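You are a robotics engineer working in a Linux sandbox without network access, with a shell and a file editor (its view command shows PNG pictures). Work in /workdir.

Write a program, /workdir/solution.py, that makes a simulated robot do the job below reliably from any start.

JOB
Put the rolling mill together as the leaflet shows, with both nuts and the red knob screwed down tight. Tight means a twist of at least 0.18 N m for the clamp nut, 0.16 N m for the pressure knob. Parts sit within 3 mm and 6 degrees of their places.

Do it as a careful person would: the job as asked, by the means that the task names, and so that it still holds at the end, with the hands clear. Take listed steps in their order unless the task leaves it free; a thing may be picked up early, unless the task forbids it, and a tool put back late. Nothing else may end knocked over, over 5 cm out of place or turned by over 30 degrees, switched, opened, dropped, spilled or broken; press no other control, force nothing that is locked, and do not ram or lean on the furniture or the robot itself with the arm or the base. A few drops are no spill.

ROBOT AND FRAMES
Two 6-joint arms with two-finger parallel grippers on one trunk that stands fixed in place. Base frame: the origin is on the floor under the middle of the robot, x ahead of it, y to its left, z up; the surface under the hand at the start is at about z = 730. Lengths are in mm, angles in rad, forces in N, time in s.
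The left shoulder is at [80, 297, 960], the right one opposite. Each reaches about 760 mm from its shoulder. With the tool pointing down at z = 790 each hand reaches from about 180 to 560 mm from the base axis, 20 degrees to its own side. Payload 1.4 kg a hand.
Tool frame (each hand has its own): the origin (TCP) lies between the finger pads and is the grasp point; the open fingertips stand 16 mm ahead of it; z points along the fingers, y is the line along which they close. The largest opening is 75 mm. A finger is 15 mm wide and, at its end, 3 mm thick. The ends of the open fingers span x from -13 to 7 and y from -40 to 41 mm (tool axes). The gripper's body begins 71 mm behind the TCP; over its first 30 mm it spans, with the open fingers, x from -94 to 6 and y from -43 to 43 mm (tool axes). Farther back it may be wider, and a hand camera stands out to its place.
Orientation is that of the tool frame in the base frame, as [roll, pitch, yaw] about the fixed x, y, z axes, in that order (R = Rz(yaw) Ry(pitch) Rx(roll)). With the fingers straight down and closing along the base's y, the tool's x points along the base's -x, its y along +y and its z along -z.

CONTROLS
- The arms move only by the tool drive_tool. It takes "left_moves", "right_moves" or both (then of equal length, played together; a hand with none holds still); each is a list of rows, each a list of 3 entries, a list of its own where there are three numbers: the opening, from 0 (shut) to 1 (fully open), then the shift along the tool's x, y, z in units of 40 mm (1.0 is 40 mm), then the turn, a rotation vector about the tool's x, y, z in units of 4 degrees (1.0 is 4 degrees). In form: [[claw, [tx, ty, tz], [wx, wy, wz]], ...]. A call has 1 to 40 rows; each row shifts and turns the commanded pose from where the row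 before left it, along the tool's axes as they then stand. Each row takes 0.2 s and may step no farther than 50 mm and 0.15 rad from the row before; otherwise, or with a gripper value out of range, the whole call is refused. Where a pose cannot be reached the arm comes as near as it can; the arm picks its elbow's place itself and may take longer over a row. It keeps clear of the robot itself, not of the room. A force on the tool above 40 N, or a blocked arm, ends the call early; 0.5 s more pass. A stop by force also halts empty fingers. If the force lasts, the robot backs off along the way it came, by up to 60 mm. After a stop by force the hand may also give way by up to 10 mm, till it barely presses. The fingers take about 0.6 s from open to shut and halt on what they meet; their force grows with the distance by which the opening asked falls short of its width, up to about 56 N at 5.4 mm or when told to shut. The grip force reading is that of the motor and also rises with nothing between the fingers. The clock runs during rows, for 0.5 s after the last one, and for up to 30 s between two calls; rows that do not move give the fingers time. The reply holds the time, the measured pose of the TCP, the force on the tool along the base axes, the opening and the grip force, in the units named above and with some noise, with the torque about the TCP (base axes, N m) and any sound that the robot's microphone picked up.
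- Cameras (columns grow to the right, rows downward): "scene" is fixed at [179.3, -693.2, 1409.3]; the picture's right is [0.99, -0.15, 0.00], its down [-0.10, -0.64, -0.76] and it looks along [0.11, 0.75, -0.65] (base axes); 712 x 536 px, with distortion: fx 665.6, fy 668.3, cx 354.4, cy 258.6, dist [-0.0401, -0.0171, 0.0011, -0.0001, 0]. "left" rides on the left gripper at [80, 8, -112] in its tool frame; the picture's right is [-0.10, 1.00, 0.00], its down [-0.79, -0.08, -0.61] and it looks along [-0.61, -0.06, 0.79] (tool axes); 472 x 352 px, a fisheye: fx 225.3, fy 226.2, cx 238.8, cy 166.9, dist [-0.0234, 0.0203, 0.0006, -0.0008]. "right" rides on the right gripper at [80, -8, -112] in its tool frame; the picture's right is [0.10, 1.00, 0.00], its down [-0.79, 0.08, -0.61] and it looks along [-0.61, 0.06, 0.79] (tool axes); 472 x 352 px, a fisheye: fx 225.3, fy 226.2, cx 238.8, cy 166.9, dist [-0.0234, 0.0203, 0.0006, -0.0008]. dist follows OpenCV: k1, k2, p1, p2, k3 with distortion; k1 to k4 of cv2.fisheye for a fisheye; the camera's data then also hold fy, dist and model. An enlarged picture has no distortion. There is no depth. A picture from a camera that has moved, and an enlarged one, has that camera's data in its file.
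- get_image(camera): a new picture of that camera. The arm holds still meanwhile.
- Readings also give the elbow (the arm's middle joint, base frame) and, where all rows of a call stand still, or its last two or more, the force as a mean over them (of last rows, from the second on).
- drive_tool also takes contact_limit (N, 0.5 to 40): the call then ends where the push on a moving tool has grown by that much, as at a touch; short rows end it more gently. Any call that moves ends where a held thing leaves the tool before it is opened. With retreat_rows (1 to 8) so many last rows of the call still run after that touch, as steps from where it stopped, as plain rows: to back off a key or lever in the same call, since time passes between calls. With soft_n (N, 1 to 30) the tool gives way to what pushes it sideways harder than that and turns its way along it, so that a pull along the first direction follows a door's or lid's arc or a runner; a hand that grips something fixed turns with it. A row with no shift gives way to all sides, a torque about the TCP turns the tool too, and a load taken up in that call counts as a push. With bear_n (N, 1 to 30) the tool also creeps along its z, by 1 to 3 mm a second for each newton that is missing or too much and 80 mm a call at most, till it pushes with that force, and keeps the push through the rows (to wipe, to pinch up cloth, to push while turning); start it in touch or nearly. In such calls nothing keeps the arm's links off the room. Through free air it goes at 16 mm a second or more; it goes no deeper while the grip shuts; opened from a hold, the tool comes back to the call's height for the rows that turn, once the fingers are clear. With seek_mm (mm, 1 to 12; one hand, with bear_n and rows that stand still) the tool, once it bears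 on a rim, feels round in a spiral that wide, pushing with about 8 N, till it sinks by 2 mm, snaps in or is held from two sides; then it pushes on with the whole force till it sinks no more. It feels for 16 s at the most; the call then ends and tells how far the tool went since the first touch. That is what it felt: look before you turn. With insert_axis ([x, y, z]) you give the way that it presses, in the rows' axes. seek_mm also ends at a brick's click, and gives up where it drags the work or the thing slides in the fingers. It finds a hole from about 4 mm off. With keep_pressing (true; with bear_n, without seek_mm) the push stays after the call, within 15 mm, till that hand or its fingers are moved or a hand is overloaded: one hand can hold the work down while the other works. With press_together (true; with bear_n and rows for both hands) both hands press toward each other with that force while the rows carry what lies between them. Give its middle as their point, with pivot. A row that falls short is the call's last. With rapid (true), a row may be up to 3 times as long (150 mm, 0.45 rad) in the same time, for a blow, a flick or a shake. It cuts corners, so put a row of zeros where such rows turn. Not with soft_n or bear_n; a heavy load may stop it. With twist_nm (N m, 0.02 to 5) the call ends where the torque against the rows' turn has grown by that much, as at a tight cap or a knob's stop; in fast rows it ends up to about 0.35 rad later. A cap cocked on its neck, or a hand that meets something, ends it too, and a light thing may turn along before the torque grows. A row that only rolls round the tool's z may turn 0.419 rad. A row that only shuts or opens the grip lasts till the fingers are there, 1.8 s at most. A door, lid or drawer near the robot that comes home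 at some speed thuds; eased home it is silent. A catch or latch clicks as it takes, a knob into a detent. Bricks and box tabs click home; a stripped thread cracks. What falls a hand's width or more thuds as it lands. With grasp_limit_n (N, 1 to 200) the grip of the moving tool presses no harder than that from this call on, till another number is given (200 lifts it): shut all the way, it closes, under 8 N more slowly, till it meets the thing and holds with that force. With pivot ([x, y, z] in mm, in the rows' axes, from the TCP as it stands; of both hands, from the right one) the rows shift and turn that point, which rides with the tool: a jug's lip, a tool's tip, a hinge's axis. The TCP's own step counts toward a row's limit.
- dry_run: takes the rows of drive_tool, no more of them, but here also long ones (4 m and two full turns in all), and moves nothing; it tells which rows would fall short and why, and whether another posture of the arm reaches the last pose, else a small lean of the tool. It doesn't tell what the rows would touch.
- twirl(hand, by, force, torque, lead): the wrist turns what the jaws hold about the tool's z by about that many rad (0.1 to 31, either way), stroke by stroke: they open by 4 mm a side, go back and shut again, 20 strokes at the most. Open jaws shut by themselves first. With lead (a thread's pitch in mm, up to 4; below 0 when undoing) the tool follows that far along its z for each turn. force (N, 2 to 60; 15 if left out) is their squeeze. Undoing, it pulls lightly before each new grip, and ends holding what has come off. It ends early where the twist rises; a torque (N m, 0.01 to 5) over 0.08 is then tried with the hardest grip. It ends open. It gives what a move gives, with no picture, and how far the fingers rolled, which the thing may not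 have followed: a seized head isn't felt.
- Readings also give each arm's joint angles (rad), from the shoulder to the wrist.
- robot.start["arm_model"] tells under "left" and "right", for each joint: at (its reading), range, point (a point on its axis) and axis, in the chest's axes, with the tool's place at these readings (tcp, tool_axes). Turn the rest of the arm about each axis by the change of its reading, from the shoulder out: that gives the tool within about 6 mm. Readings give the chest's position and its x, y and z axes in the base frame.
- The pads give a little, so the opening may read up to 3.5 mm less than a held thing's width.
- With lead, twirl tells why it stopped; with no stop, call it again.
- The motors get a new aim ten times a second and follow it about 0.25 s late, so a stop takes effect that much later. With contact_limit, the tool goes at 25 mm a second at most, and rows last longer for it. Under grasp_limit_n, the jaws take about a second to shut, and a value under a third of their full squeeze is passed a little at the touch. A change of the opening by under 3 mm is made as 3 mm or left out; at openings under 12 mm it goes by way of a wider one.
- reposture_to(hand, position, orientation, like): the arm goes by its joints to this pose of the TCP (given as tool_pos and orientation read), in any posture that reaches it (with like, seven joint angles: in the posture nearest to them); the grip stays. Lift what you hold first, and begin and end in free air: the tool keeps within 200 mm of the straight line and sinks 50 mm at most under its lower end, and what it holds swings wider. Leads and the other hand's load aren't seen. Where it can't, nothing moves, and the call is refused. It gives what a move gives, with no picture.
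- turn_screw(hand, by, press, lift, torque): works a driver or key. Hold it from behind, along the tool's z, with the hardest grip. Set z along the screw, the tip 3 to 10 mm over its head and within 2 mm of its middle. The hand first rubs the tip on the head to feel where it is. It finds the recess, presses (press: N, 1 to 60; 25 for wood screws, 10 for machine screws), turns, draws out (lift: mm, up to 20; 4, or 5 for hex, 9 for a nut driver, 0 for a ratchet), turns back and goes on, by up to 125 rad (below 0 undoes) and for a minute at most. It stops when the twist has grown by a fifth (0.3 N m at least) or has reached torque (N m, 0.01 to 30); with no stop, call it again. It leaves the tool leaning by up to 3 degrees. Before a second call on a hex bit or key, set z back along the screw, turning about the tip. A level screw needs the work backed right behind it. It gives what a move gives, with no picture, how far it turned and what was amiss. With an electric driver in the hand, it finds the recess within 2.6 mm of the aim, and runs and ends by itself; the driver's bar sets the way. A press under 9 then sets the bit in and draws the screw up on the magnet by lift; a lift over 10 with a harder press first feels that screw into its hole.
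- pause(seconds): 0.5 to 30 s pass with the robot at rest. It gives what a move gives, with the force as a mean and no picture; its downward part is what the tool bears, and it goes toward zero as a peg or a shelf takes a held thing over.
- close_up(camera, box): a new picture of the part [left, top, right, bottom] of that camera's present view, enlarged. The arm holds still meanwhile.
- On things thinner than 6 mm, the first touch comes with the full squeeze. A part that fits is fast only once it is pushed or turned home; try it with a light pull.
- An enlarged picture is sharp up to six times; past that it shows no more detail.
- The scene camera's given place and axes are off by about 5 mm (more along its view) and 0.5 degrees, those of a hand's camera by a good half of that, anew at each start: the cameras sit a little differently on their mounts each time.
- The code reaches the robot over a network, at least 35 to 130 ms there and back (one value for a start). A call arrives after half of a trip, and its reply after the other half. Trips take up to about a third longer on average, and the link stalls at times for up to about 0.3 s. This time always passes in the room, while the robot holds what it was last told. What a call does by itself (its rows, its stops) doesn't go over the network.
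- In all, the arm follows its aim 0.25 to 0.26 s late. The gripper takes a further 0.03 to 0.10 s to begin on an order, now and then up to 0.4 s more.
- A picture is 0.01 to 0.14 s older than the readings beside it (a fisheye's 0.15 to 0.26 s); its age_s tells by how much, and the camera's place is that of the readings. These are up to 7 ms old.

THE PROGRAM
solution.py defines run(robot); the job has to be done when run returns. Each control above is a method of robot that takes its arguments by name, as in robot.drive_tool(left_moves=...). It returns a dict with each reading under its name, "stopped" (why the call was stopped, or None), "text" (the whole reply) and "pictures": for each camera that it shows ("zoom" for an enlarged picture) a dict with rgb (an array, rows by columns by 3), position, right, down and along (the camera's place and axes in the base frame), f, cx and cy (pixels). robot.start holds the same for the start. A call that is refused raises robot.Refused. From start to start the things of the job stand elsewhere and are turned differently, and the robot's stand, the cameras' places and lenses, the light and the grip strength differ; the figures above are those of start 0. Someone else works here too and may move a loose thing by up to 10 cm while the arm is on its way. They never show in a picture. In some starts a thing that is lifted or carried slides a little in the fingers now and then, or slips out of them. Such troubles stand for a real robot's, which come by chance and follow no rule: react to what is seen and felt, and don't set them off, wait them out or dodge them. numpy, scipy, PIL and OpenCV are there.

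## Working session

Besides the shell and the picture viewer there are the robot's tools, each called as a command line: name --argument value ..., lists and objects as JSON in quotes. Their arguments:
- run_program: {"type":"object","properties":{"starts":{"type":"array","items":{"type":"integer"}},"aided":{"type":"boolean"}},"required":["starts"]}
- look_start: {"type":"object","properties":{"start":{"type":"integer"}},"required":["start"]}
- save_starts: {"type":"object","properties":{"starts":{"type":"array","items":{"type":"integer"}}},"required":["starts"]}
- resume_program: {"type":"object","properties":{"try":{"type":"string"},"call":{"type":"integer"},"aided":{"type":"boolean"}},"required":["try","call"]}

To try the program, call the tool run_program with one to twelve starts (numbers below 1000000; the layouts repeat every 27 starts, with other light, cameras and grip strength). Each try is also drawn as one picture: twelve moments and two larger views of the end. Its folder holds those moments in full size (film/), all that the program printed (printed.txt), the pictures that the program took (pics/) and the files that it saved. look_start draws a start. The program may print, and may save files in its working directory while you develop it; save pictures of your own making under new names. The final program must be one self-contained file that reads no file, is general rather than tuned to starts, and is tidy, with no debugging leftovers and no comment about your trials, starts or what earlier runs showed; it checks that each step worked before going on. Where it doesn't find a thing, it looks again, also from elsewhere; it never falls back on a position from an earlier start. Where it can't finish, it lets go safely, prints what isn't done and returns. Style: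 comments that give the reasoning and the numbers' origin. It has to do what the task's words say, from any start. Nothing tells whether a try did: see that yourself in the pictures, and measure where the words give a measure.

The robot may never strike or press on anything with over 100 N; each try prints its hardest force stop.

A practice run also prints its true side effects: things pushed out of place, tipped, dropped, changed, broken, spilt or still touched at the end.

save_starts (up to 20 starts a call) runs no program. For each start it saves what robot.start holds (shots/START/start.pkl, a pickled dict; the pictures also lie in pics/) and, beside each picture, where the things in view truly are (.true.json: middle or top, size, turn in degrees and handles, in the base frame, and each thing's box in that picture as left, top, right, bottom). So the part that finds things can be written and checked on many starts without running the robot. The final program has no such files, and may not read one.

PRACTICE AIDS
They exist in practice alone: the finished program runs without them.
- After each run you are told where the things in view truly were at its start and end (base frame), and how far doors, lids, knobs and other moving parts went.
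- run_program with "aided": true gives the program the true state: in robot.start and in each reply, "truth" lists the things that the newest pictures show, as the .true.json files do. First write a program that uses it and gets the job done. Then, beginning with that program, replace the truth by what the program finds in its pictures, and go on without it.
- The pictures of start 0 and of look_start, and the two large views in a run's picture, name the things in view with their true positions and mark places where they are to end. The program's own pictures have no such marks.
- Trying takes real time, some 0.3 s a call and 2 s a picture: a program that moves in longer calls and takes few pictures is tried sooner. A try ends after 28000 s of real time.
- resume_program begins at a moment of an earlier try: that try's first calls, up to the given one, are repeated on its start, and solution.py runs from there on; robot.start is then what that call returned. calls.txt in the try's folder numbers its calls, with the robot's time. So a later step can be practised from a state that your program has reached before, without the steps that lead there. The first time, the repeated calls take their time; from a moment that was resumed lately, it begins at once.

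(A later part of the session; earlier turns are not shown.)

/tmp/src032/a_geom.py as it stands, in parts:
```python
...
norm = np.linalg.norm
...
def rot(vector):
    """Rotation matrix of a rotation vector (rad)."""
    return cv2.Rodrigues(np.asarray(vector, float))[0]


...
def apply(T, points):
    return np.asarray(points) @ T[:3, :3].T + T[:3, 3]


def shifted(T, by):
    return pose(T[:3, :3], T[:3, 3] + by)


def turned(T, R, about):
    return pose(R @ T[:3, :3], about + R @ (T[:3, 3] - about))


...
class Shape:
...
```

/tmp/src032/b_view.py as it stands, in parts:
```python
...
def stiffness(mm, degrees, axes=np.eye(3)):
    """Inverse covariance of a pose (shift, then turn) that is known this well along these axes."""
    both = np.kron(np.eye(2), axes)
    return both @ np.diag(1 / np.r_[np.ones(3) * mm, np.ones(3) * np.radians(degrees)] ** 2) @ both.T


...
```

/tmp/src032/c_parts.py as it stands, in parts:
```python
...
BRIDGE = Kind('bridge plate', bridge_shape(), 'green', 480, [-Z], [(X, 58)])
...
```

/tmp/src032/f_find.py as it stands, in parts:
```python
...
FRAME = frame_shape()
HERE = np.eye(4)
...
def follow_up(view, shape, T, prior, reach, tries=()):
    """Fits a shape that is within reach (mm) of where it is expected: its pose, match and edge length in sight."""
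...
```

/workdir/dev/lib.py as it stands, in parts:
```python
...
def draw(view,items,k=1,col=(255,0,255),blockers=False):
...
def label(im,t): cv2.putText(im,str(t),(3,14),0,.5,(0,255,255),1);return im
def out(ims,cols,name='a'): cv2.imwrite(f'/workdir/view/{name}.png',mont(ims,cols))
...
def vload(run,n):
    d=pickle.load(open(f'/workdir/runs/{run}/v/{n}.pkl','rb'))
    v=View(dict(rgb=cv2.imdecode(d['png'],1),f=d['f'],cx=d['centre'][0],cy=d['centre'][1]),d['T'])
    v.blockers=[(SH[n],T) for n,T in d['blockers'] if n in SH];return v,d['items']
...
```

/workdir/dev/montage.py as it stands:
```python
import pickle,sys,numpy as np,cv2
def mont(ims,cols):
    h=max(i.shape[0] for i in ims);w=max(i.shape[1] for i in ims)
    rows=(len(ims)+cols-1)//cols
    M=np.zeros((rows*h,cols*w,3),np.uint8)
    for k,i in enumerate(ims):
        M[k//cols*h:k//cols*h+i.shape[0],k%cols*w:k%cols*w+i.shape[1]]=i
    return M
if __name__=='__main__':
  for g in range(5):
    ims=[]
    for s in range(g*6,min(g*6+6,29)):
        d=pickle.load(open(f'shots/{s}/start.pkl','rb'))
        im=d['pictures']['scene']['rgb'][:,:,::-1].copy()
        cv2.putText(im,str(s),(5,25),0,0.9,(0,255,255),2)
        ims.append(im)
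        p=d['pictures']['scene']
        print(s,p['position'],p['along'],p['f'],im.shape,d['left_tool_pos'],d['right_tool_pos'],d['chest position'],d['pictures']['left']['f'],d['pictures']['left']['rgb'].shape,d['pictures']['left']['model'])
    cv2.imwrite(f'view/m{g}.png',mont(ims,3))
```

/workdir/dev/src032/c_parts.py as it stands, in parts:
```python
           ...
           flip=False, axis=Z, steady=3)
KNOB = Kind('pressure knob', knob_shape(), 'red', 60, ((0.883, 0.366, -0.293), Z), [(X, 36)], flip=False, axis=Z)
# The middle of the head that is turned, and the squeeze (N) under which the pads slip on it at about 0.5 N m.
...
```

```bash
cd /workdir && for s in 76 68 69 53 31 38 51 30; do echo "== $s"; grep -h "STROKE.*True\| arc " runs/032_start$s/log.txt | sed 's/  */ /g' | cut -c1-100 | paste - - ; done; grep -h "torque grew" runs/032_start76/log.txt | cut -c1-200; grep -h -i "heard" runs/032_start*/log.txt | sed 's/.*heard/heard/' | cut -c1-30 | sort | uniq -c
```

```text
== 76
c770 arc right 192 15.00	c835 STROKE 11 [ 23.1 -45.5 139.9] True 22.70 [-0.06, -0.01, -0.25] 159.02
c884 arc left 240 0.00	c939 STROKE 9 [-19.3 42.1 139.4] True 22.70 [-0.29, 0.04, -0.35] 96.26
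c989 arc left 192 15.00	c1055 STROKE 11 [ 0.4 -1.4 146.9] True 34.40 [-0.01, -0.02, -0.11] 139.41
== 68
c906 arc right 128 30.00	c1028 STROKE 18 [ 21.4 -45.1 139.4] True 22.80 [0.04, 0.03, -0.39] 31.56
c1088 arc left 136 30.00	c1190 STROKE 17 [-19.5 43. 141.7] True 22.80 [0.26, 0.05, -0.35] 11.34
c1285 arc right 136 45.00	c1401 STROKE 17 [ -0.4 -0.7 146.2] True 34.50 [0.07, 0.07, -0.1] 64.41
== 69
c836 arc left 160 15.00	c948 STROKE 14 [ 21.5 -44.9 141.2] True 22.20 [0.05, 0.0, -0.39] 54.37
c986 arc left 232 0.00	c1045 STROKE 9 [-20.8 44.9 141.6] True 22.20 [-0.02, 0.2, -0.28] 170.57
c1112 arc left 168 15.00	c1201 STROKE 13 [ -0.4 0.6 148.1] True 34.70 [0.09, 0.0, -0.18] 85.92
== 53
c799 arc right 208 15.00	c860 STROKE 10 [ 21.3 -45.6 139.8] True 22.80 [0.02, -0.06, -0.35] 175.52
c1000 arc left 232 0.00	c1056 STROKE 9 [-21.5 42.7 140.1] True 22.40 [0.13, 0.34, -0.38] 169.68
c1091 arc left 208 15.00	c1152 STROKE 10 [ -1.5 -0.3 147.5] True 34.70 [0.04, 0.09, -0.32] 162.06
== 31
c837 arc left 232 0.00	c895 STROKE 9 [ 21.1 -46. 139.8] True 22.50 [0.03, 0.15, -0.29] 173.62
c938 arc left 232 0.00	c993 STROKE 9 [-20.1 42.3 139. ] True 22.50 [0.04, 0.22, -0.26] 172.56
c1051 arc left 240 0.00	c1108 STROKE 9 [ 0.1 -3. 147. ] True 34.50 [-0.09, 0.04, -0.07] 87.57
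== 38
c769 arc right 200 15.00	c834 STROKE 11 [ 22.4 -47.2 139.4] True 22.70 [-0.04, -0.04, -0.28] 72.08
c1010 arc right 184 15.00	c1080 STROKE 12 [-19.4 41.7 138.9] True 22.70 [-0.03, -0.07, -0.31] 66.83
c1350 arc right 152 15.00	c1447 STROKE 15 [ 3.7 -1.9 145.9] True 34.40 [-0.04, 0.18, -0.39] 9.64
== 51
c784 arc right 144 15.00	c909 STROKE 15 [ 24.9 -41.8 141.8] True 22.50 [0.04, -0.02, -0.11] 133.48
c1152 arc left 200 15.00	c1220 STROKE 11 [-21.9 43.2 139.8] True 22.50 [0.07, -0.02, -0.35] 69.78
c1284 arc left 144 30.00	c1369 STROKE 15 [ -0.9 -1.5 147.8] True 34.40 [-0.04, -0.08, -0.07] 132.09
== 30
c1069 arc left 216 15.00	c1129 STROKE 10 [ 20.9 -45.4 140. ] True 22.60 [-0.14, 0.08, -0.36] 103.40
c1173 arc left 232 0.00	c1228 STROKE 9 [-19.4 41.4 140.4] True 22.60 [-0.09, 0.15, -0.29] 168.41
c1289 arc left 208 15.00	c1349 STROKE 10 [ 0.2 -1.6 147. ] True 34.40 [-0.02, -0.1, -0.27] 165.18
c835 REPLY drive_tool stopped in row 22 (right hand): the torque grew by the amount asked; the commanded pose is now the measured one ['stopped in row 22 (right hand): the torque grew by the amount as
c939 REPLY drive_tool stopped in row 14 (left hand): the torque grew by the amount asked; the commanded pose is now the measured one ['stopped in row 14 (left hand): the torque grew by the amount aske
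c1055 REPLY drive_tool stopped in row 20 (left hand): the torque grew by the amount asked; the commanded pose is now the measured one ['stopped in row 20 (left hand): the torque grew by the amount ask
      1 heard: thud', 'stopped in row 
```

```bash
cd /workdir && sed -n 1,58p src/f_plan.py; sed -n '/^class Shape/,/def distance/p' src/a_geom.py
```

```text
# ----------------------------------------------------------------------------------------------
# Choosing how to take a part: one grip has to work both where the part lies and where it goes.
# Where none does, the part is set down on the way, turned over or within the other arm's reach.
# ----------------------------------------------------------------------------------------------

# The corners of fingers, body and camera: whichever way the hand is held, one of them is the lowest.
GRIPPER_CORNERS = np.vstack([FINGERS[-1].hull, FINGERS[1].hull, GRIPPER_BODY.hull, box(62, 106, -29, 29, -140, -96)])
LIFT = np.array([8 * Z, 45 * Z])


@functools.cache
def grips_of(kind):
    """Tool poses in the part's frame that hold it well, with the width between the pads and a cost."""
    shape, found, done = kind.shape, [], []
    step = 2 if shape.radius < 30 else 3 if shape.radius < 56 else 4
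    ups = np.unique(np.round([rest[2, :3] @ twin[:3, :3] for rest in kind.rests for twin in kind.twins], 3), axis=0)
    for direction, width in kind.spans:
        axes = swing(Y, direction)
        plane = square_grid(shape.radius + 10, 1.5) @ axes[:, ::2].T
        borne = [(shape.distance(plane + s * (width / 2 - 0.15) * direction) < 0)
                 & (shape.distance(plane + s * (width / 2 + 0.5) * direction) > 0) for s in BOTH]
        touch = plane[borne[0] & borne[1]]
        touch = touch[np.random.default_rng(0).permutation(len(touch))[:400]]
        places = square_grid(shape.radius + 15, step)
        for R in (axes @ rot_y(angle) @ flip for angle in np.arange(0, 360, kind.grip_step) for flip in (np.eye(3), HALF_TURN)):
            if any(abs(kind.twins[:, :3, :3] @ R - other).max((1, 2)).min() < 0.01 for other in done):
                continue
            done.append(R)
            points, skin = (touch @ R)[:, ::2], shape.skin @ R
            near = places[cdist(places, points).min(1) < 15]
            x, z = np.moveaxis(points - near[:, None], -1, 0)
            on_pad = (z < 14) & (z > -10) & (x < 5.5) & (x > finger_cut(z)[0] + 1)
            count = on_pad.sum(1, keepdims=True) + 1e-9
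            middle = on_pad @ points / count
            spread = np.sqrt(np.maximum(on_pad @ points ** 2 / count - middle ** 2, 0).sum(1)) + 1e-9
            depth = 16 - (middle - near)[:, 1]
            # Nothing wider than the grip may lie under the fingers, and nothing may reach the palm.
            x, z = np.moveaxis(skin[abs(skin[:, 1]) > width / 2 + 0.8][:, ::2] - near[:, None], -1, 0)
            clear = ~((z < 18) & (x < 8.5) & (x > finger_cut(z)[0] - 2)).any(1) & (skin[:, 2].min() - near[:, 1] > -55)
            # A broad patch near the part's middle keeps it from swivelling, and one well inside the tips from popping out.
            cost = 4 / spread + norm(middle, axis=1) * math.sqrt(kind.grams) / 400 + 0.25 * np.maximum(8 - depth, 0)
            cost += abs(near[:, 0] - middle[:, 0] - 3) / 20
            cost[~clear | (count[:, 0] < 3) | (depth < 3.5) | (cost > 6)] = np.inf
            # Keep the best and then those farthest from the ones kept: cramped places need the odd ones.
            good, kept = np.flatnonzero(cost < min(4, cost.min() + 1.6)), []
            apart = np.full(len(good), 99.0)
            while len(kept) < 20 and (apart > 2.5).any():
                kept.append(good[(apart / (0.6 + cost[good] - cost.min())).argmax()])
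                apart = np.minimum(apart, norm(near[good] - near[kept[-1]], axis=1))
            # For each way of lying, also the best that keeps the hand 1.5 mm off the ground.
            for up in ups[ups @ R[:, 2] < 0]:
                lowest = near @ (up @ R)[::2] + (GRIPPER_CORNERS @ (up @ R)).min() - abs(up @ R[:, 1]) * (width + 14) / 2
                allowed = np.where(lowest > (shape.hull @ up).min() + 1.5, cost, np.inf)
                kept += [allowed.argmin()] * int(allowed.min() < np.inf)
            found += [(pose(R, R[:, ::2] @ near[k]), width, cost[k]) for k in sorted(set(kept))]
    return [np.array(column) for column in zip(*found)]
class Shape:
    def __init__(self, pieces, lines=(), step=1.5):
        self.pieces, self.lines, planes, edges = [], list(lines), [], []
        for points in pieces:
            hull = ConvexHull(points)
            eq = hull.equations
            self.pieces.append(points[hull.vertices])
            planes.append(eq[np.unique(np.round(eq, 5) + 0.0, axis=0, return_index=True)[1]])
            for i, (corners, others) in enumerate(zip(hull.simplices, hull.neighbors)):
                for k, j in enumerate(others):
                    if i < j and eq[i, :3] @ eq[j, :3] < 0.9999:
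                        edges.append((points[corners[k - 1]], points[corners[k - 2]], eq[i, :3], eq[j, :3]))
        self.first = np.cumsum([0] + [len(p) for p in planes[:-1]])
        self.planes = np.vstack(planes).astype(np.float32)
        self.corners = np.vstack(self.pieces)
        self.hull = self.corners[ConvexHull(self.corners).vertices]
        self.low, self.high = self.corners.min(0), self.corners.max(0)
        self.middle = (self.low + self.high) / 2
        self.radius = norm(self.hull - self.middle, axis=1).max()
        edges += [(a, b, n, n) for loop, n in lines for a, b in zip(loop, np.roll(loop, 1, 0))]
        self._sample_edges(edges, step)
        self.sketches = {}

    def _sample_edges(self, edges, step):
        rows = []
        for a, b, n1, n2 in edges:
            length = norm(b - a)
            n = max(1, round(length / step))
            rows += [np.r_[a + (b - a) * (i + 0.5) / n, (b - a) / length, n1, n2, length / n] for i in range(n)]
        rows = np.array(rows)
        point, along, n1, n2 = rows[:, :3], rows[:, 3:6], rows[:, 6:9], rows[:, 9:12]
        # Where pieces join, an edge may be buried or lie in a flat face: see how much of a small
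        # ring round it is inside the body.  Half means flat, all means buried.
        a = (np.arange(24) + 0.5) * np.pi / 12
        side = np.cross(along, n1)
        filled = np.mean([self.distance(point + 0.1 * (np.cos(t) * n1 + np.sin(t) * side)) < 1e-3 for t in a], 0)
        bend = (n1 * n2).sum(1)
        drawn, rounded = bend > 0.9999, (bend > 0.93) & (bend <= 0.9999)
        keep = np.where(drawn | rounded, filled < 0.55, (abs(filled - 0.5) > 0.05) & (filled < 0.9))
        keep &= ~rounded | (self.distance(point + 0.1 * (n1 + n2)) > 0.05)
        self.point, self.along, self.n1, self.n2 = point[keep], along[keep], n1[keep], n2[keep]
        self.length, self.rounded = rows[keep, 12], rounded[keep]

    def distance(self, points):
```

```bash
cd /workdir && for d in runs/032_start* runs/030_start55 runs/029_start7 runs/029_start12 runs/029_start18; do echo "== $d"; awk '/STEP 15/{f=1} f' $d/log.txt | grep "route pressure\|SETBACK\| end \|advance" | sed 's/  */ /g; s/\[ /[/g; s/pressure knob//' | cut -c1-150 | awk '/advance/{n++;next} {print n, $0; n=0}' | tail -4; done; cat dev/lib.py
```

```text
== runs/032_start30
 c1233 route  r tilt30 x[-0.7 0.5 -0.5] w36+22 s0 @[180. -311. 14.] > r tilt48 x[-0.5 -0.5 -0.7] w36+22 s0 @[-51. -249. 24.]
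1 c1261 route  l tilt29 x[-0.6 -0.7 0.5] w36+22 s0 @[-54. -246. 27.] > l tilt45 x[-0.7 -0.2 -0.7] w36+16 s0 @[-8. -2. 177.]
1 c1284 end [-0.1 0.7 -1.6 0. -0.8 0.3]
== runs/032_start31
 c1004 route  l tilt39 x[-0.8 -0.2 0.5] w36+22 s0 @[78. -18. 28.] > l tilt33 x[-0.4 0.8 0.5] w36+22 s0 @[32. 297. 28.]
1 c1025 route  l tilt41 x[0.1 -0.7 0.7] w36+22 s0 @[35. 297. 26.] > l tilt30 x[-0.8 0.4 -0.5] w36+16 s0 @[-5. 3. 177.]
1 c1046 end [-1.1 0.8 -1.2 -0.9 -0.7 -0. ]
== runs/032_start38
0 c1218 route  hand > r tilt29 x[0.6 -0.6 0.5] w36+16 s0 @[-2. 2. 181.]
24 c1328 SETBACK the  does not go in
0 c1331 route  hand > r tilt28 x[-0. 0.9 0.5] w36+16 s0 @[-0. -3. 181.]
1 c1345 end [-0.8 3. 2.1 0.6 -0.2 0.6]
== runs/032_start51
 c1234 route  r tilt35 x[-0.8 0.1 -0.5] w36+22 s0 @[196. -106. 16.] > r tilt33 x[-0.5 -0.7 -0.5] w36+22 s0 @[-101. 130. 25.]
1 c1255 route  l tilt28 x[-0.6 -0.6 0.5] w36+22 s0 @[-96. 135. 29.] > l tilt45 x[-0.6 0.4 -0.7] w36+16 s0 @[-6. 3. 179.]
1 c1279 end [2.1 0.2 0.7 0.7 0.1 -0.3]
== runs/032_start53
 c1061 route  r tilt14 x[-1. 0.1 0.2] w36+22 s0 @[59. -142. 28.] > r tilt60 x[-0.5 -0.1 -0.9] w36+16 s0 @[-9. -2. 175.]
1 c1086 end [0.6 0.8 0.7 -0.2 -2.7 0.3]
== runs/032_start68
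0 c1231 route  l tilt12 x[0.7 0.7 -0.2] w36+22 s0 @[-92. 133. 26.] > l tilt60 x[0.4 0.2 0.9] w36+16 s0 @[-4. -3. 183.]
0 c1244 SETBACK the left arm was stopped: stopped in row 7 (left hand): the held thing left the tool; the commanded pose is now the measured one
0 c1255 route  l tilt12 x[0.5 0.8 0.2] w36+22 s0 @[-23. 196. 29.] > l tilt60 x[-0.4 0.4 -0.9] w36+16 s0 @[-8. 8. 173.]
1 c1280 end [-0.3 -0.2 -2.8 0. -0.2 0.1]
== runs/032_start69
 c1059 route  r tilt45 x[-0.5 -0.5 -0.7] w36+14 s0 @[168. -307. 19.] > r tilt46 x[-0.5 -0.4 -0.7] w36+22 s0 @[-75. -200. 28.]
1 c1082 route  l tilt28 x[0.5 0.8 0.4] w36+22 s0 @[-72. -192. 25.] > l tilt45 x[-0.7 -0.2 -0.7] w36+16 s0 @[-8. -2. 177.]
1 c1107 end [0.1 0.6 0.6 0.4 0.4 -0.2]
== runs/032_start76
 c953 route  r tilt14 x[-0.1 -1. 0.2] w36+22 s0 @[112. -134. 27.] > r tilt60 x[-0.5 -0.1 -0.9] w36+16 s0 @[-8. -2. 178.]
1 c984 end [-0.4 -0.1 -0.2 -0.1 0.1 0.1]
== runs/030_start55
 c913 route  r tilt13 x[-0.2 -1. -0.2] w36+22 s0 @[74. -209. 26.] > r tilt60 x[0.5 -0.1 0.9] w36+16 s0 @[-5. 1. 183.]
1 c939 end [-0. 0.4 2.1 0. -1.5 0.1]
0 c1013 STEP 16 end real 4043 cpu 364 sim 2519 {'drive_tool': 3168, 'close_up': 452, 'reposture_to': 2}
== runs/029_start7
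 c977 route  r tilt29 x[-0.4 0.8 0.5] w36+22 s0 @[-116. -185. 28.] > r tilt45 x[-0.5 -0.5 -0.7] w36+16 s0 @[-6. -6. 177.]
2 c1011 end [1.1 0. -1. 1.5 -1.8 -0.1]
0 c1094 STEP 16 end real 4910 cpu 503 sim 2743 {'drive_tool': 3809, 'close_up': 463, 'reposture_to': 2}
== runs/029_start12
 c1120 route  r tilt6 x[-0.6 0.8 -0. ] w36+22 s0 @[118. -343. 26.] > r tilt75 x[-0.1 -0.3 -1. ] w36+16 s0 @[-2. -7. 176.]
1 c1142 end [-0.4 0.1 2.8 -0. -0.4 -0.1]
0 c1191 SETBACK the hand did not get round the 
0 c1248 STEP 16 end real 5493 cpu 462 sim 3087 {'drive_tool': 4396, 'close_up': 498, 'reposture_to': 4}
== runs/029_start18
 c1156 route  r tilt19 x[-0.4 -0.9 -0.3] w36+9 s0 @[56. -116. 24.] > r tilt90 x[0. 0. -1.] w36+16 s0 @[-0. -6. 177.]
1 c1186 end [0.5 -0.2 1. 0.2 0.1 0. ]
0 c1282 STEP 16 end real 5053 cpu 685 sim 3099 {'drive_tool': 3763, 'close_up': 461, 'reposture_to': 3}
import sys,pickle,time,glob,json
sys.path.insert(0,'/workdir/dev')
import base as B
from montage import mont
for _f in sorted(glob.glob('/workdir/src/*.py')): exec(compile(open(_f).read(),_f,'exec'))
np.set_printoptions(precision=2,suppress=True,linewidth=170)
def draw(view,items,k=1,col=(255,0,255),blockers=False):
    im=cv2.resize(view.rgb[:,:,::-1],None,fx=k,fy=k,interpolation=cv2.INTER_CUBIC)
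    keep=view.blockers
    if not blockers: view.blockers=[]
    for it in items:
        px=view.edges(it[0],it[1],3000)[2]
        for (u,v) in (px+.5)*k-.5: cv2.circle(im,(int(u*16),int(v*16)),8,it[2] if len(it)>2 else col,-1,cv2.LINE_AA,4)
    view.blockers=keep
    return im
def label(im,t): cv2.putText(im,str(t),(3,14),0,.5,(0,255,255),1);return im
def out(ims,cols,name='a'): cv2.imwrite(f'/workdir/view/{name}.png',mont(ims,cols))
def unpack(d):
    v=View(dict(rgb=cv2.imdecode(d['png'],1),f=d['f'],cx=d['centre'][0],cy=d['centre'][1]),d['T'])
    v.blockers=list(zip([GRIPPER_BODY,FINGERS[-1],FINGERS[1]],d['blockers']));v.arm=d['arm'];return v
def survey(s,run='01[45]'):
    S=pickle.load(open(glob.glob(f'/workdir/runs/{run}_start{s}/survey.pkl')[-1],'rb'));return [unpack(d) for d in S['views']]
KN={k.name:k for k in KIT}
SH={k.name:k.shape for k in KIT};SH.update({'FRAME':FRAME,'body':GRIPPER_BODY,'f-1':FINGERS[-1],'f1':FINGERS[1],'LEAFLET':LEAFLET,'FIXTURES':FIXTURES})
def vload(run,n):
    d=pickle.load(open(f'/workdir/runs/{run}/v/{n}.pkl','rb'))
    v=View(dict(rgb=cv2.imdecode(d['png'],1),f=d['f'],cx=d['centre'][0],cy=d['centre'][1]),d['T'])
    v.blockers=[(SH[n],T) for n,T in d['blockers'] if n in SH];return v,d['items']
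def inspections(run):
    L=open(f'/workdir/runs/{run}/log.txt').read().split('\n');ns=[]
    for l in L:
        w=l.split()
        if len(w)>2 and w[1]=='inspect': ns.append(int(w[2][1:]))
        elif len(w)>2 and w[1]=='found':
            spot=np.array(l.split('[')[1].split(']')[0].split(),float);r=float(l.split(']')[1].split()[0]);yield ns,spot,r;ns=[]
```

```bash
cd /workdir && sed -n '/^def stiffness/,$p' src/b_view.py | sed -n 1,75p; sed -n '/^def follow_up/,/^def /p' src/*.py | head -30;  sed -n '/^def sight_frame/,/^def /p' src/*.py | head -20; sed -n '/    def edges/,/    def /p' src/b_view.py
```

```text
def stiffness(mm, degrees, axes=np.eye(3)):
    """Inverse covariance of a pose (shift, then turn) that is known this well along these axes."""
    both = np.kron(np.eye(2), axes)
    return both @ np.diag(1 / np.r_[np.ones(3) * mm, np.ones(3) * np.radians(degrees)] ** 2) @ both.T


def offset(T, reference):
    return np.r_[T[:3, 3] - reference[:3, 3], rotvec(T[:3, :3] @ reference[:3, :3].T)]


def nudged(T, step):
    return pose(nearest_rotation(rot(step[3:]) @ T[:3, :3]), T[:3, 3] + step[:3])


def edge_terms(view, local, T, pixel, normal):
    """How far the samples lie along their normals from where they were, and that offset's Jacobian."""
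    arm = local @ T[:3, :3].T
    x = (arm + T[:3, 3] - view.T[:3, 3]) @ view.T[:3, :3]
    flat = x[:, :2] / x[:, 2:]
    moved = ((view.f * flat + view.centre - pixel) * normal).sum(1)
    pull = (view.f / x[:, 2:] * np.c_[normal, -(normal * flat).sum(1)]) @ view.T[:3, :3].T
    return moved, np.c_[pull, np.cross(arm, pull)]


def fit(shape, T, views, prior, reaches=(2.0, 1.0, 0.5), expected=None, limit=400):
    """Pose at which the shape's edges lie on the pictures' edges, and its inverse covariance.

    Each round looks for edges within a reach (mm) of the projected ones and solves with weights that
    fade with distance.  The prior ties the pose to the expected one where the pictures say little."""
    expected = T if expected is None else expected
    information = prior
    for reach in reaches:
        found = []
        for view in views:
            index, _, pixel, normal, length = view.edges(shape, T, limit)
            if len(index) > 4:
                pixels = max(2.5, reach * view.scale(T[:3, 3]))
                # Neighbouring samples share their errors, so about 12 pixels of edge count as one measure.
                found.append((view, shape.point[index], pixel, normal, np.minimum(length / 12, 1), pixels,
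                              *view.peaks(pixel, normal, pixels)))
        for width in (0.7, 0.5, 0.35, 0.25):
            information, pull = prior.copy(), -prior @ offset(T, expected)
            for view, local, pixel, normal, share, pixels, place, weight in found:
                moved, J = edge_terms(view, local, T, pixel, normal)
                miss = place - moved[:, None]
                sigma = max(0.8, width * pixels)
                like = weight * np.exp(-0.5 * (miss / sigma) ** 2)
                pick = like.argmax(1)[:, None]
                w = share * np.take_along_axis(like, pick, 1)[:, 0] / sigma ** 2
                information = information + (J.T * w) @ J
                pull += (J.T * w) @ np.take_along_axis(miss, pick, 1)[:, 0]
            T = nudged(T, np.linalg.solve(information, pull))
    return T, information


def edge_match(shape, T, view, slack=0.25, once=False):
    """Share of the shape's edge length in sight that has an edge within slack (mm), and that length in mm.

    With once, edges of the shape that fall on the same edge of the picture count as one."""
    index, outline, pixel, normal, length = view.edges(shape, T)
    if len(index) < 5:
        return 0.0, 0.0
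    scale = view.scale(T[:3, 3])
    sigma = max(0.9, slack * scale)
    place, weight = view.peaks(pixel, normal, 2 * sigma)
    like = weight * np.exp(-0.5 * (place / sigma) ** 2)
    if once:
        pixel = pixel + normal * np.take_along_axis(place, like.argmax(1)[:, None], 1)
        across, along = (way @ pixel.T - (way * pixel).sum(1)[:, None] for way in (normal, normal[:, ::-1] * [1, -1]))
        same = (abs(across) < sigma) & (abs(normal @ normal.T) > 0.98)
        length = length / np.maximum((same * np.maximum(1 - abs(along) / length, 0)).sum(1), 1)
    return np.average(like.max(1), weights=length * np.where(outline, 1, 0.6)), length.sum() / scale


def slide_into_place(shape, T, view, reach, rolls=(0,), count=1):
def follow_up(view, shape, T, prior, reach, tries=()):
    """Fits a shape that is within reach (mm) of where it is expected: its pose, match and edge length in sight."""
    starts = [T, *tries] + [U for start in (T, *tries) for U in slide_into_place(shape, start, view, reach, count=2)]
    fits = [fit(shape, U, [view], prior, (2.5, 1.5, 0.8), expected=T, limit=150)[0] for U in starts]
    fits = [U for k, U in enumerate(fits) if all(max(gap(U, other)) > 0.3 for other in fits[:k])]
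    match, length = np.array([edge_match(shape, U, view, 0.4, once=True) for U in fits]).T
    gain = (match - CHANCE) * length / (length.max() + 1) - [0.004 * offset(U, T) @ prior @ offset(U, T) for U in fits]
    best = fits[gain.argmax()]
    best = fit(shape, best, [view], prior, (0.8, 0.5), expected=T, limit=600)[0]
    return best, *edge_match(shape, best, view, 0.4)


def find_leaflet(views):
def sight_frame(view, expected, doubt):
    """Match and pose of the frame, up to doubt mm off.  Its many parallel edges trap a fit, so that starts over often."""
    rng, best, steady = np.random.default_rng(0), (0.0, expected), 0
    for k in range(50):
        shove = rng.normal(size=6) * np.repeat([doubt / 3.5, doubt / 1200], 3) * min(k, 1)
        for T in slide_into_place(FRAME, nudged(best[1] if k % 3 else expected, shove), view, doubt, rolls=range(-6, 7, 2)):
            T = fit(FRAME, T, [view], stiffness(30, 8), (6, 5, 4, 3, 2, 1, 0.5))[0]
            match = edge_match(FRAME, T, view)[0]
            steady = 0 if match > best[0] + 0.02 else steady + (match > best[0] - 0.02)
            best = max(best, (match, T), key=lambda found: found[0])
        if best[0] > 0.5 and steady >= 2:
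            break
    return best


def viewpoints(arm, target, distances, slant=20.0):
    def edges(self, shape, T, limit=400):
        """The shape's edge samples in sight: index, outline flag, pixel, unit normal, length in pixels."""
        index, outline = shape.seen_edges(apply(inv(T), self.T[:3, 3]), limit)
        points = apply(T, shape.point[index])
        pixel = self.project(points)
        way = self.project(points + 0.1 * shape.along[index] @ T[:3, :3].T) - pixel
        stretch = norm(way, axis=1) + 1e-9
        ok = self.shows(points) & (stretch > 0.02 * self.scale(T[:3, 3]))
        normal = np.c_[-way[:, 1], way[:, 0]] / stretch[:, None]
        return index[ok], outline[ok], pixel[ok], normal[ok], (10 * stretch * shape.length[index])[ok]

    def profile(self, pixel, normal, offsets):
```

```bash
cd /workdir && grep -n "FRAME\b" src/*.py | grep " = " | head -3; sed -n 1,30p src/e_room.py; grep -n "travel(" src/*.py; grep -n "asked_opening" src/*.py
```

```text
src/f_find.py:8:FRAME = frame_shape()
src/f_find.py:10:FIXTURES = Shape(MAT.pieces + FRAME.pieces, MAT.lines + FRAME.lines, step=4)
src/f_find.py:64:    on_mat, frame = silhouette(view, MAT.pieces[:1]), silhouette(view, FRAME.pieces, grow=2 * scale)


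# ----------------------------------------------------------------------------------------------
# What is in the way, and ways round it.
# ----------------------------------------------------------------------------------------------

TABLE_Z = -9.0                                    # the mat is 9 mm thick


def mat_shape():
    """The mat that the frame is fixed on, with its label and the wooden nests that the parts came in."""
    pieces = [box(-158, 154.8, -351.3, 325, TABLE_Z, 0), box(108.7, 137.3, -311.3, -282.7, 0, 13)]
    pieces += [box(x + s * 12.1, x + s * 15.9, 198, 249.6, 0, 8) for x in (-43.3, -111.2) for s in BOTH]
    for x, y, a, b, height, thick in ((112.7, 213, 29.1, 11.2, 7, 5.5), (112.4, 137.9, 13.7, 13.7, 15.5, 7.5),
                                      (48.8, -172, 20.5, 12.7, 4.3, 4.6), (48.8, -232, 20.5, 12.7, 4.3, 4.6),
                                      (51, -302, 32.9, 20.7, 5, 5.3)):
        pieces += walls(x - a, x + a, y - b, y + b, 0, height, thick)
    label = np.array([[-155, 243, 0], [-141, 243, 0], [-141, 315, 0], [-155, 315, 0]], float)
    return Shape(pieces, [(label, Z), circle(6, (123, -297, 13), Z)], step=4)


MAT = mat_shape()
TABLE = Shape([box(-205, 600, -540, 590, -60, TABLE_Z)], step=500)
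WALL = Shape([box(-900, 900, 585, 700, -800, 900)], step=900)
# An A3 card that leans back at 60 degrees; the origin is in the middle of its foot.
LEAFLET = Shape([prism([(0, 0), (148.5, 257), (151, 255.5), (3, 0)], -210, 210)], step=6)
# Millimetres that the hand travels, at most, for one radian of each joint.
LEVERS = np.array([520, 520, 420, 260, 200, 110])


src/g_shop.py:115:    def travel(self, arm, goal):
src/g_shop.py:134:            self.travel(arm, home)
src/g_shop.py:156:        self.travel(arm, q[best[1]])
src/g_shop.py:216:            self.travel(arm, q[k])
src/h_work.py:218:        self.travel(arm, arm.reach(shifted(part.T @ hold, back)))
src/h_work.py:318:        self.travel(arm, arm.reach(poses[0] @ inv(part.grip)))
src/d_robot.py:122:        self.asked_opening, self.sag = FULL_OPENING, EMPTY_SAG
src/d_robot.py:167:                rows.append([self.asked_opening / FULL_OPENING, shift.tolist(), turn.tolist()])
src/d_robot.py:238:        self.asked_opening = float(np.clip(opening, 0, FULL_OPENING))
src/h_work.py:230:        arm.asked_opening = move.opening
src/h_work.py:377:        self.busy, arm.asked_opening, at, strokes = arm, opening, len(arc) // 2, 0
```

```bash
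cd /workdir && sed -n 1,14p src/f_find.py && cat > dev/brg.py <<'E'
from lib import *
import re
b=BRIDGE.shape
TOP=Shape(FRAME.pieces+[p+127*Z for p in b.pieces],FRAME.lines+[(l+127*Z,n) for l,n in b.lines],step=2.5)
ims=[]
for run in sys.argv[1:]:
    L=open(f'/workdir/runs/{run}/log.txt').read()
    ns=re.findall(r'bearing #(\d+)',L[L.index('STEP 13'):]);R=[]
    for n in ns[:60]:
        v,items=vload(run,n)
        T0,m0,l0=follow_up(v,FRAME,HERE,stiffness(3,.7),6)
        v.blockers=[x for x in v.blockers if x[0] is not b]
        T,m,l=follow_up(v,TOP,HERE,stiffness(3,.7),6)
        at=lambda U:apply(U,147*Z)-147*Z
        R.append([m0,l0,m,l,*at(T0),*at(T)])
        if m<.55 or norm(at(T)-at(T0))>3.5:
            print(run,n,np.array(R[-1]).round(1));ims.append(label(draw(v,[(TOP,T)],blockers=True),n))
    R=np.array(R);print(run,len(R),'mean',R.mean(0),'diff rms',np.sqrt(((R[:,4:7]-R[:,7:])**2).mean(0)))
out(ims[::max(1,len(ims)//6)][:6],3)
E
cd dev && OMP_NUM_THREADS=1 python brg.py 032_start51 032_start38 032_start76 032_start69 032_start30| cut -c1-170
```

```text
# ----------------------------------------------------------------------------------------------
# Finding parts: edges that nothing known accounts for mark the places worth trying, every way of
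# lying is tried there, and the poses that account for the most edge length win.
# ----------------------------------------------------------------------------------------------

FRAME = frame_shape()
HERE = np.eye(4)
FIXTURES = Shape(MAT.pieces + FRAME.pieces, MAT.lines + FRAME.lines, step=4)
# The share of a wrongly placed outline that finds some edge all the same.
CHANCE = 0.35
# A guess gains 1 for each mm of edge that it explains, and this for each square mm of its colour.
AREA_WORTH = 0.1
032_start51 383 [  0.2 265.3   0.4 632.1   0.5   3.    1.5   4.4   3.6   1. ]
032_start51 394 [  0.5 147.1   0.7 341.2   2.    3.   -0.2  -0.9  -0.9  -0.2]
032_start51 398 [  0.6 106.8   0.8 390.5  -0.7   1.6  -1.4  -1.8  -1.8   0.9]
032_start51 400 [  0.5 156.2   0.7 329.5   0.7   0.9   0.2  -0.6  -4.    3. ]
032_start51 404 [  0.4 151.7   0.6 331.4   1.6   2.9   0.2  -1.7  -3.6   2.7]
032_start51 406 [  0.5 119.    0.6 322.1   0.2  -2.5  -0.6  -2.4  -1.    3. ]
032_start51 408 [  0.6 117.3   0.6 311.1  -1.1   0.4  -1.8  -3.3  -3.    3.3]
032_start51 410 [  0.6 125.9   0.5 366.4   0.4   0.5  -0.8  -1.1   0.4  -0.2]
032_start51 412 [  0.5 117.5   0.5 328.1   0.9   0.3  -0.7  -1.1  -1.    0.9]
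032_start51 414 [  0.5 147.6   0.5 323.9  -1.3   0.9   0.4  -2.   -1.7   0.2]
032_start51 416 [  0.5 116.8   0.4 328.8  -0.7  -1.3  -0.2  -3.    0.5   2.2]
032_start51 418 [  0.5 121.2   0.5 333.5  -0.5   0.1  -0.8  -0.7  -1.    0.3]
032_start51 420 [  0.5 150.5   0.6 316.4   3.5  -2.8  -1.6  -0.4   0.3   6.8]
032_start51 422 [  0.5 105.8   0.5 327.5  -0.3  -0.3  -0.5  -2.3  -2.3   1. ]
032_start51 424 [  0.5 120.    0.5 328.8  -0.5  -0.4  -0.7  -2.4  -2.    0.1]
032_start51 426 [  0.5 140.    0.5 346.9  -0.6   1.7  -0.5  -2.2  -1.2   0.3]
032_start51 428 [  0.5 133.1   0.4 343.8  -1.6   1.3  -0.2  -3.1   1.2   0.4]
032_start51 430 [  0.6 101.    0.4 352.9  -0.3  -1.9  -2.6   1.3  -4.1   0.3]
032_start51 432 [  0.5 107.3   0.5 396.2   0.3  -0.5  -0.4   2.7  -0.2   0.7]
032_start51 434 [  0.4 170.1   0.4 374.8  -0.1   2.1   1.5   1.2  -0.6   1.9]
032_start51 440 [  0.5  21.6   0.8 165.1   0.4  -0.1  -0.1  -2.8   2.9   1. ]
032_start51 442 [  0.6 142.3   0.7 128.2  -4.7   4.5   2.   -2.2   2.1   1.1]
032_start51 448 [  0.5  66.7   0.6 155.5   1.2   1.    1.    3.3  -3.8  -0.8]
032_start51 452 [  0.3  15.9   0.7 121.3  -0.4  -0.    0.    2.   -3.5  -1.4]
032_start51 454 [  0.    0.    0.6 104.5  -0.    0.    0.    2.   -2.7  -1.1]
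032_start51 456 [ 0.6 41.4  0.7 85.3  1.6  0.6 -1.5  1.9 -3.9 -1.9]
032_start51 458 [  0.3  15.9   0.7 110.1   0.5  -0.1   1.4   1.9  -4.2  -1.7]
032_start51 460 [ 0.   0.   0.8 98.  -0.4 -0.3  0.   2.  -4.2 -1.6]
032_start51 462 [ 0.3 13.2  0.7 98.2 -0.  -0.   0.   2.  -4.1 -1.4]
032_start51 464 [  0.    0.    0.7 116.   -0.3  -0.2   2.1   1.4  -3.2  -1.4]
032_start51 466 [ 0.5 36.4  0.7 76.4  0.5 -0.   0.4  6.2  1.1 -3.1]
032_start51 470 [ 0.6 47.5  0.6 99.6  3.2 -1.1 -0.2  0.6  1.2  2.1]
032_start51 58 mean [  0.54 152.98   0.64 326.06   0.48   0.04   0.01   0.1   -1.03   0.51] diff rms [1.88 2.38 2.09]
032_start38 325 [  0.7 167.1   0.6 260.8   0.3  -2.7   1.9   0.3  -0.4  -2. ]
032_start38 330 [  0.9 108.9   0.8 263.6  -2.    2.4  -3.6   0.5   0.6   0.2]
032_start38 444 [  0.7  65.3   0.8 196.1  -0.3  -2.7  -1.7   1.4  -0.6   1.1]
032_start38 446 [  0.8  58.1   0.7 234.4  -1.2   0.3  -1.6   1.1   2.3   2.7]
032_start38 448 [  0.8  65.7   0.7 238.3  -1.5   0.9  -1.3   1.    3.2   2.9]
032_start38 450 [  0.9  52.6   0.7 215.9  -0.4  -0.7  -1.4   2.6   1.3   3.9]
032_start38 452 [  0.8  60.3   0.7 234.5  -1.    0.1  -1.4   1.9   2.5   4.1]
032_start38 454 [  0.5  94.5   0.6 211.8   0.8  -1.2  -0.3   4.    0.4   4.6]
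032_start38 456 [  0.6 123.2   0.7 248.7  -0.2   0.1   1.5   2.4   3.2   5.2]
032_start38 458 [  0.8  60.6   0.7 239.   -0.3  -0.5  -1.7   3.1   2.2   4.1]
032_start38 460 [  0.8  60.3   0.7 223.3  -1.5   0.6  -1.    2.6   3.6   5.5]
032_start38 462 [  0.7  73.2   0.5 173.3  -0.5   1.9  -1.    5.2  -0.3  -1.3]
032_start38 464 [  0.4 235.1   0.5 205.4   7.4   0.9   1.4   4.7   2.8   0.5]
032_start38 466 [  0.3  83.5   0.5 279.4  -2.4  -1.7   0.6  -1.9   0.4   3.8]
032_start38 468 [  0.5  95.    0.6 241.8  -5.1  -1.6   0.2  -0.7   0.4   0.2]
032_start38 470 [  0.5 153.4   0.5 209.1   4.9  -0.   -4.4   3.2   3.5   0.5]
032_start38 474 [  0.5  67.9   0.6 182.   -0.7  -2.1  -1.1  -0.6   2.   -0.5]
032_start38 476 [  0.6  62.9   0.6 182.5  -1.   -0.2  -0.4  -0.2   4.5  -0.4]
032_start38 478 [  0.5  62.9   0.6 194.6   0.1   0.2  -0.7   0.9   5.    0.2]
032_start38 480 [  0.5  65.5   0.5 192.8  -0.2  -0.7  -0.9   0.8   4.2   0.5]
032_start38 482 [  0.6  65.6   0.5 176.8  -0.2  -0.5  -0.7   1.3   5.   -0.7]
032_start38 486 [  0.9 134.2   0.8 296.4  -0.9   0.2  -5.3  -0.6   0.5   1.3]
032_start38 488 [  0.8 145.6   0.6 340.3   0.3  -0.9   0.    0.3  -1.6   3.5]
032_start38 494 [  0.8 142.5   0.7 329.4  -0.2  -1.2  -0.4  -0.3   0.    3.9]
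032_start38 530 [  0.7  49.4   0.8 181.4  -0.1   0.1   0.3   0.    3.    2.4]
032_start38 60 mean [  0.72 111.87   0.68 244.59   0.05  -0.26  -0.5    0.62   0.6    0.83] diff rms [1.68 2.13 2.53]
032_start76 314 [  0.7 217.4   0.7 393.2  -0.4  -1.6   0.5  -0.5   2.1  -1. ]
032_start76 349 [  0.5 154.6   0.9 344.1  -3.8   0.9   1.3  -1.7   0.5  -2.1]
032_start76 351 [  0.8 130.    0.9 284.4   1.8  -0.1  -0.2   0.6  -1.1  -3.6]
032_start76 25 mean [  0.7  231.35   0.76 393.61   0.44  -0.11   0.3    0.39   0.56  -0.71] diff rms [0.82 1.27 1.71]
032_start69 412 [  0.7  97.    0.8 226.1  -0.3   0.   -0.1  -1.    3.5  -1.3]
032_start69 21 mean [  0.73 286.97   0.75 481.92  -0.15  -0.18   1.02  -0.25   0.18   0.23] diff rms [0.47 0.83 1.04]
032_start30 20 mean [  0.7  212.15   0.76 384.17   0.13  -0.59   0.6   -0.18  -0.56   0.16] diff rms [0.47 0.66 1.03]
```

View /workdir/view/a.png

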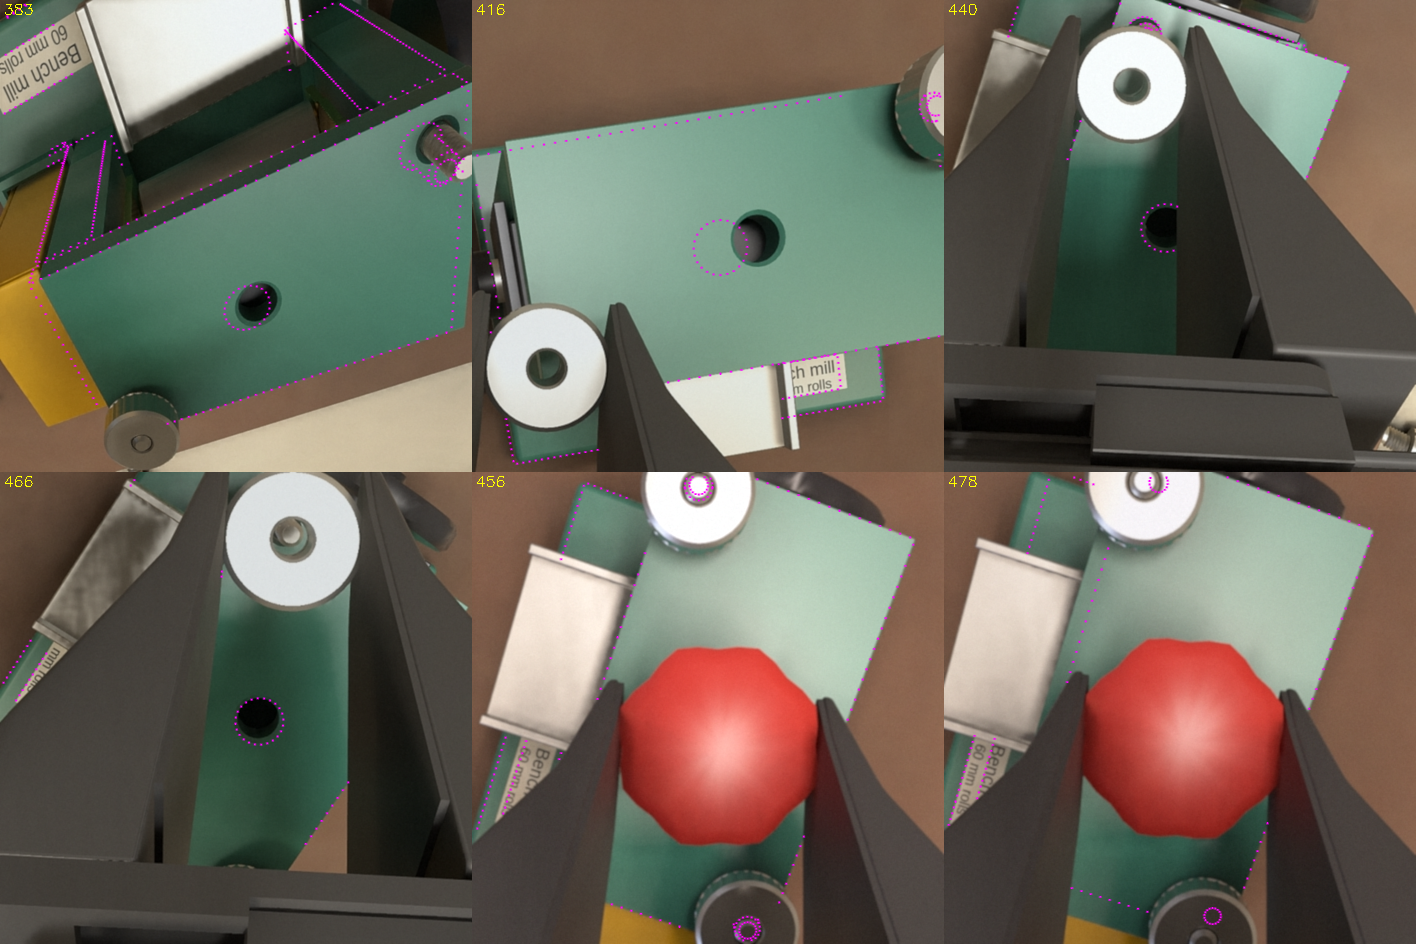

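```bash
cd /workdir && cat > dev/brg.py <<'E'
from lib import *
import re
b=BRIDGE.shape
TOP=Shape(FRAME.pieces+[p+127*Z for p in b.pieces],FRAME.lines+[(l+127*Z,n) for l,n in b.lines],step=2.5)
ims=[];top=sys.argv[1]=='top'
for run in sys.argv[2:]:
    L=open(f'/workdir/runs/{run}/log.txt').read()
    ns=re.findall(r'bearing #(\d+)',L[L.index('STEP 13'):] if top else L[:L.index('STEP 13')]);R=[];S=TOP if top else FRAME;odd=[];t=0
    for n in ns[:70]:
        v,items=vload(run,n)
        if top: v.blockers=[x for x in v.blockers if x[0] is not b]
        T,m,l=follow_up(v,S,HERE,stiffness(3,.7),6)
        eye,sight=v.T[:3,3],v.T[:3,2];t0=time.time()
        tries=[shifted(turned(HERE,rot(sight*roll),eye),sight*d) for roll in (-.035,0,.035) for d in (-6,0,6)]
        T2,m2,l2=follow_up(v,S,HERE,stiffness(6,2),12,tries);t+=time.time()-t0
        p=(147 if top else 80)*Z;at=lambda U:apply(U,p)-p
        R.append([m,l,m2,l2,norm(at(T)-at(T2))])
        if R[-1][-1]>2: odd.append('%s:%.2f>%.2f/%.0f/%.0f'%(n,m,m2,l2,R[-1][-1]))
    R=np.array(R);print(run,len(R),'median',np.median(R,0),'m pct',np.percentile(R[:,0],[0,10]),np.percentile(R[:,2],[0,10]),'t %.1f'%(t/len(R)));print('   ',' '.join(odd))
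E
cd dev && (OMP_NUM_THREADS=1 python brg.py top 032_start51 032_start38 032_start76 032_start69 > /tmp/b1 & OMP_NUM_THREADS=1 python brg.py low 032_start51 032_start68 032_start30 > /tmp/b2; wait; cat /tmp/b1 /tmp/b2)
```

```text
032_start51 58 median [  0.67 330.44   0.71 327.93   0.73] m pct [0.4  0.46] [0.54 0.61] t 0.5
    383:0.42>0.70/574/3 392:0.74>0.76/395/3 402:0.59>0.70/332/3 406:0.57>0.68/351/7 408:0.61>0.74/325/2 410:0.46>0.79/315/8 412:0.48>0.67/344/8 414:0.48>0.65/321/8 416:0.40>0.64/348/9 418:0.46>0.65/313/7 422:0.46>0.63/302/9 424:0.48>0.54/326/9 426:0.45>0.56/331/10 428:0.44>0.68/331/11 430:0.41>0.66/351/11 432:0.48>0.57/351/13 434:0.44>0.63/326/11 444:0.65>0.74/137/3 446:0.64>0.58/166/3 448:0.65>0.76/156/2 450:0.59>0.70/132/4 454:0.58>0.72/147/2 468:0.55>0.54/85/3 470:0.55>0.68/102/4 506:0.59>0.75/352/3
032_start38 67 median [  0.69 241.82   0.73 250.98   1.11] m pct [0.46 0.56] [0.53 0.66] t 0.5
    462:0.46>0.75/247/9 464:0.52>0.69/241/7 466:0.55>0.75/259/2 468:0.57>0.68/251/6 470:0.52>0.71/222/6 472:0.56>0.67/235/11 474:0.55>0.65/279/12 488:0.63>0.70/323/3 490:0.61>0.74/319/4 492:0.67>0.70/321/6 494:0.70>0.73/313/2 496:0.69>0.73/305/6 498:0.65>0.79/299/7 500:0.66>0.79/292/7 502:0.64>0.74/308/7 504:0.67>0.73/311/7 506:0.61>0.73/311/7 508:0.69>0.77/318/7 510:0.69>0.76/309/7 512:0.70>0.73/310/7 514:0.71>0.78/308/7 516:0.72>0.71/308/7 518:0.69>0.74/290/5 520:0.60>0.69/299/8 522:0.68>0.72/287/5 524:0.69>0.73/317/7 526:0.65>0.72/310/7
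032_start76 25 median [  0.77 344.14   0.79 384.85   0.06] m pct [0.58 0.63] [0.58 0.66] t 0.5
    
032_start69 21 median [  0.76 471.71   0.78 471.71   0.05] m pct [0.62 0.63] [0.63 0.66] t 0.5
    412:0.84>0.88/223/3
032_start51 70 median [   0.66 1066.54    0.66 1066.55    0.  ] m pct [0.58 0.62] [0.58 0.62] t 0.6
    
032_start68 70 median [   0.63 1010.62    0.63 1010.6     0.  ] m pct [0.47 0.58] [0.52 0.58] t 0.6
    
032_start30 70 median [   0.68 1160.85    0.68 1160.75    0.01] m pct [0.54 0.62] [0.54 0.62] t 0.5
    
```

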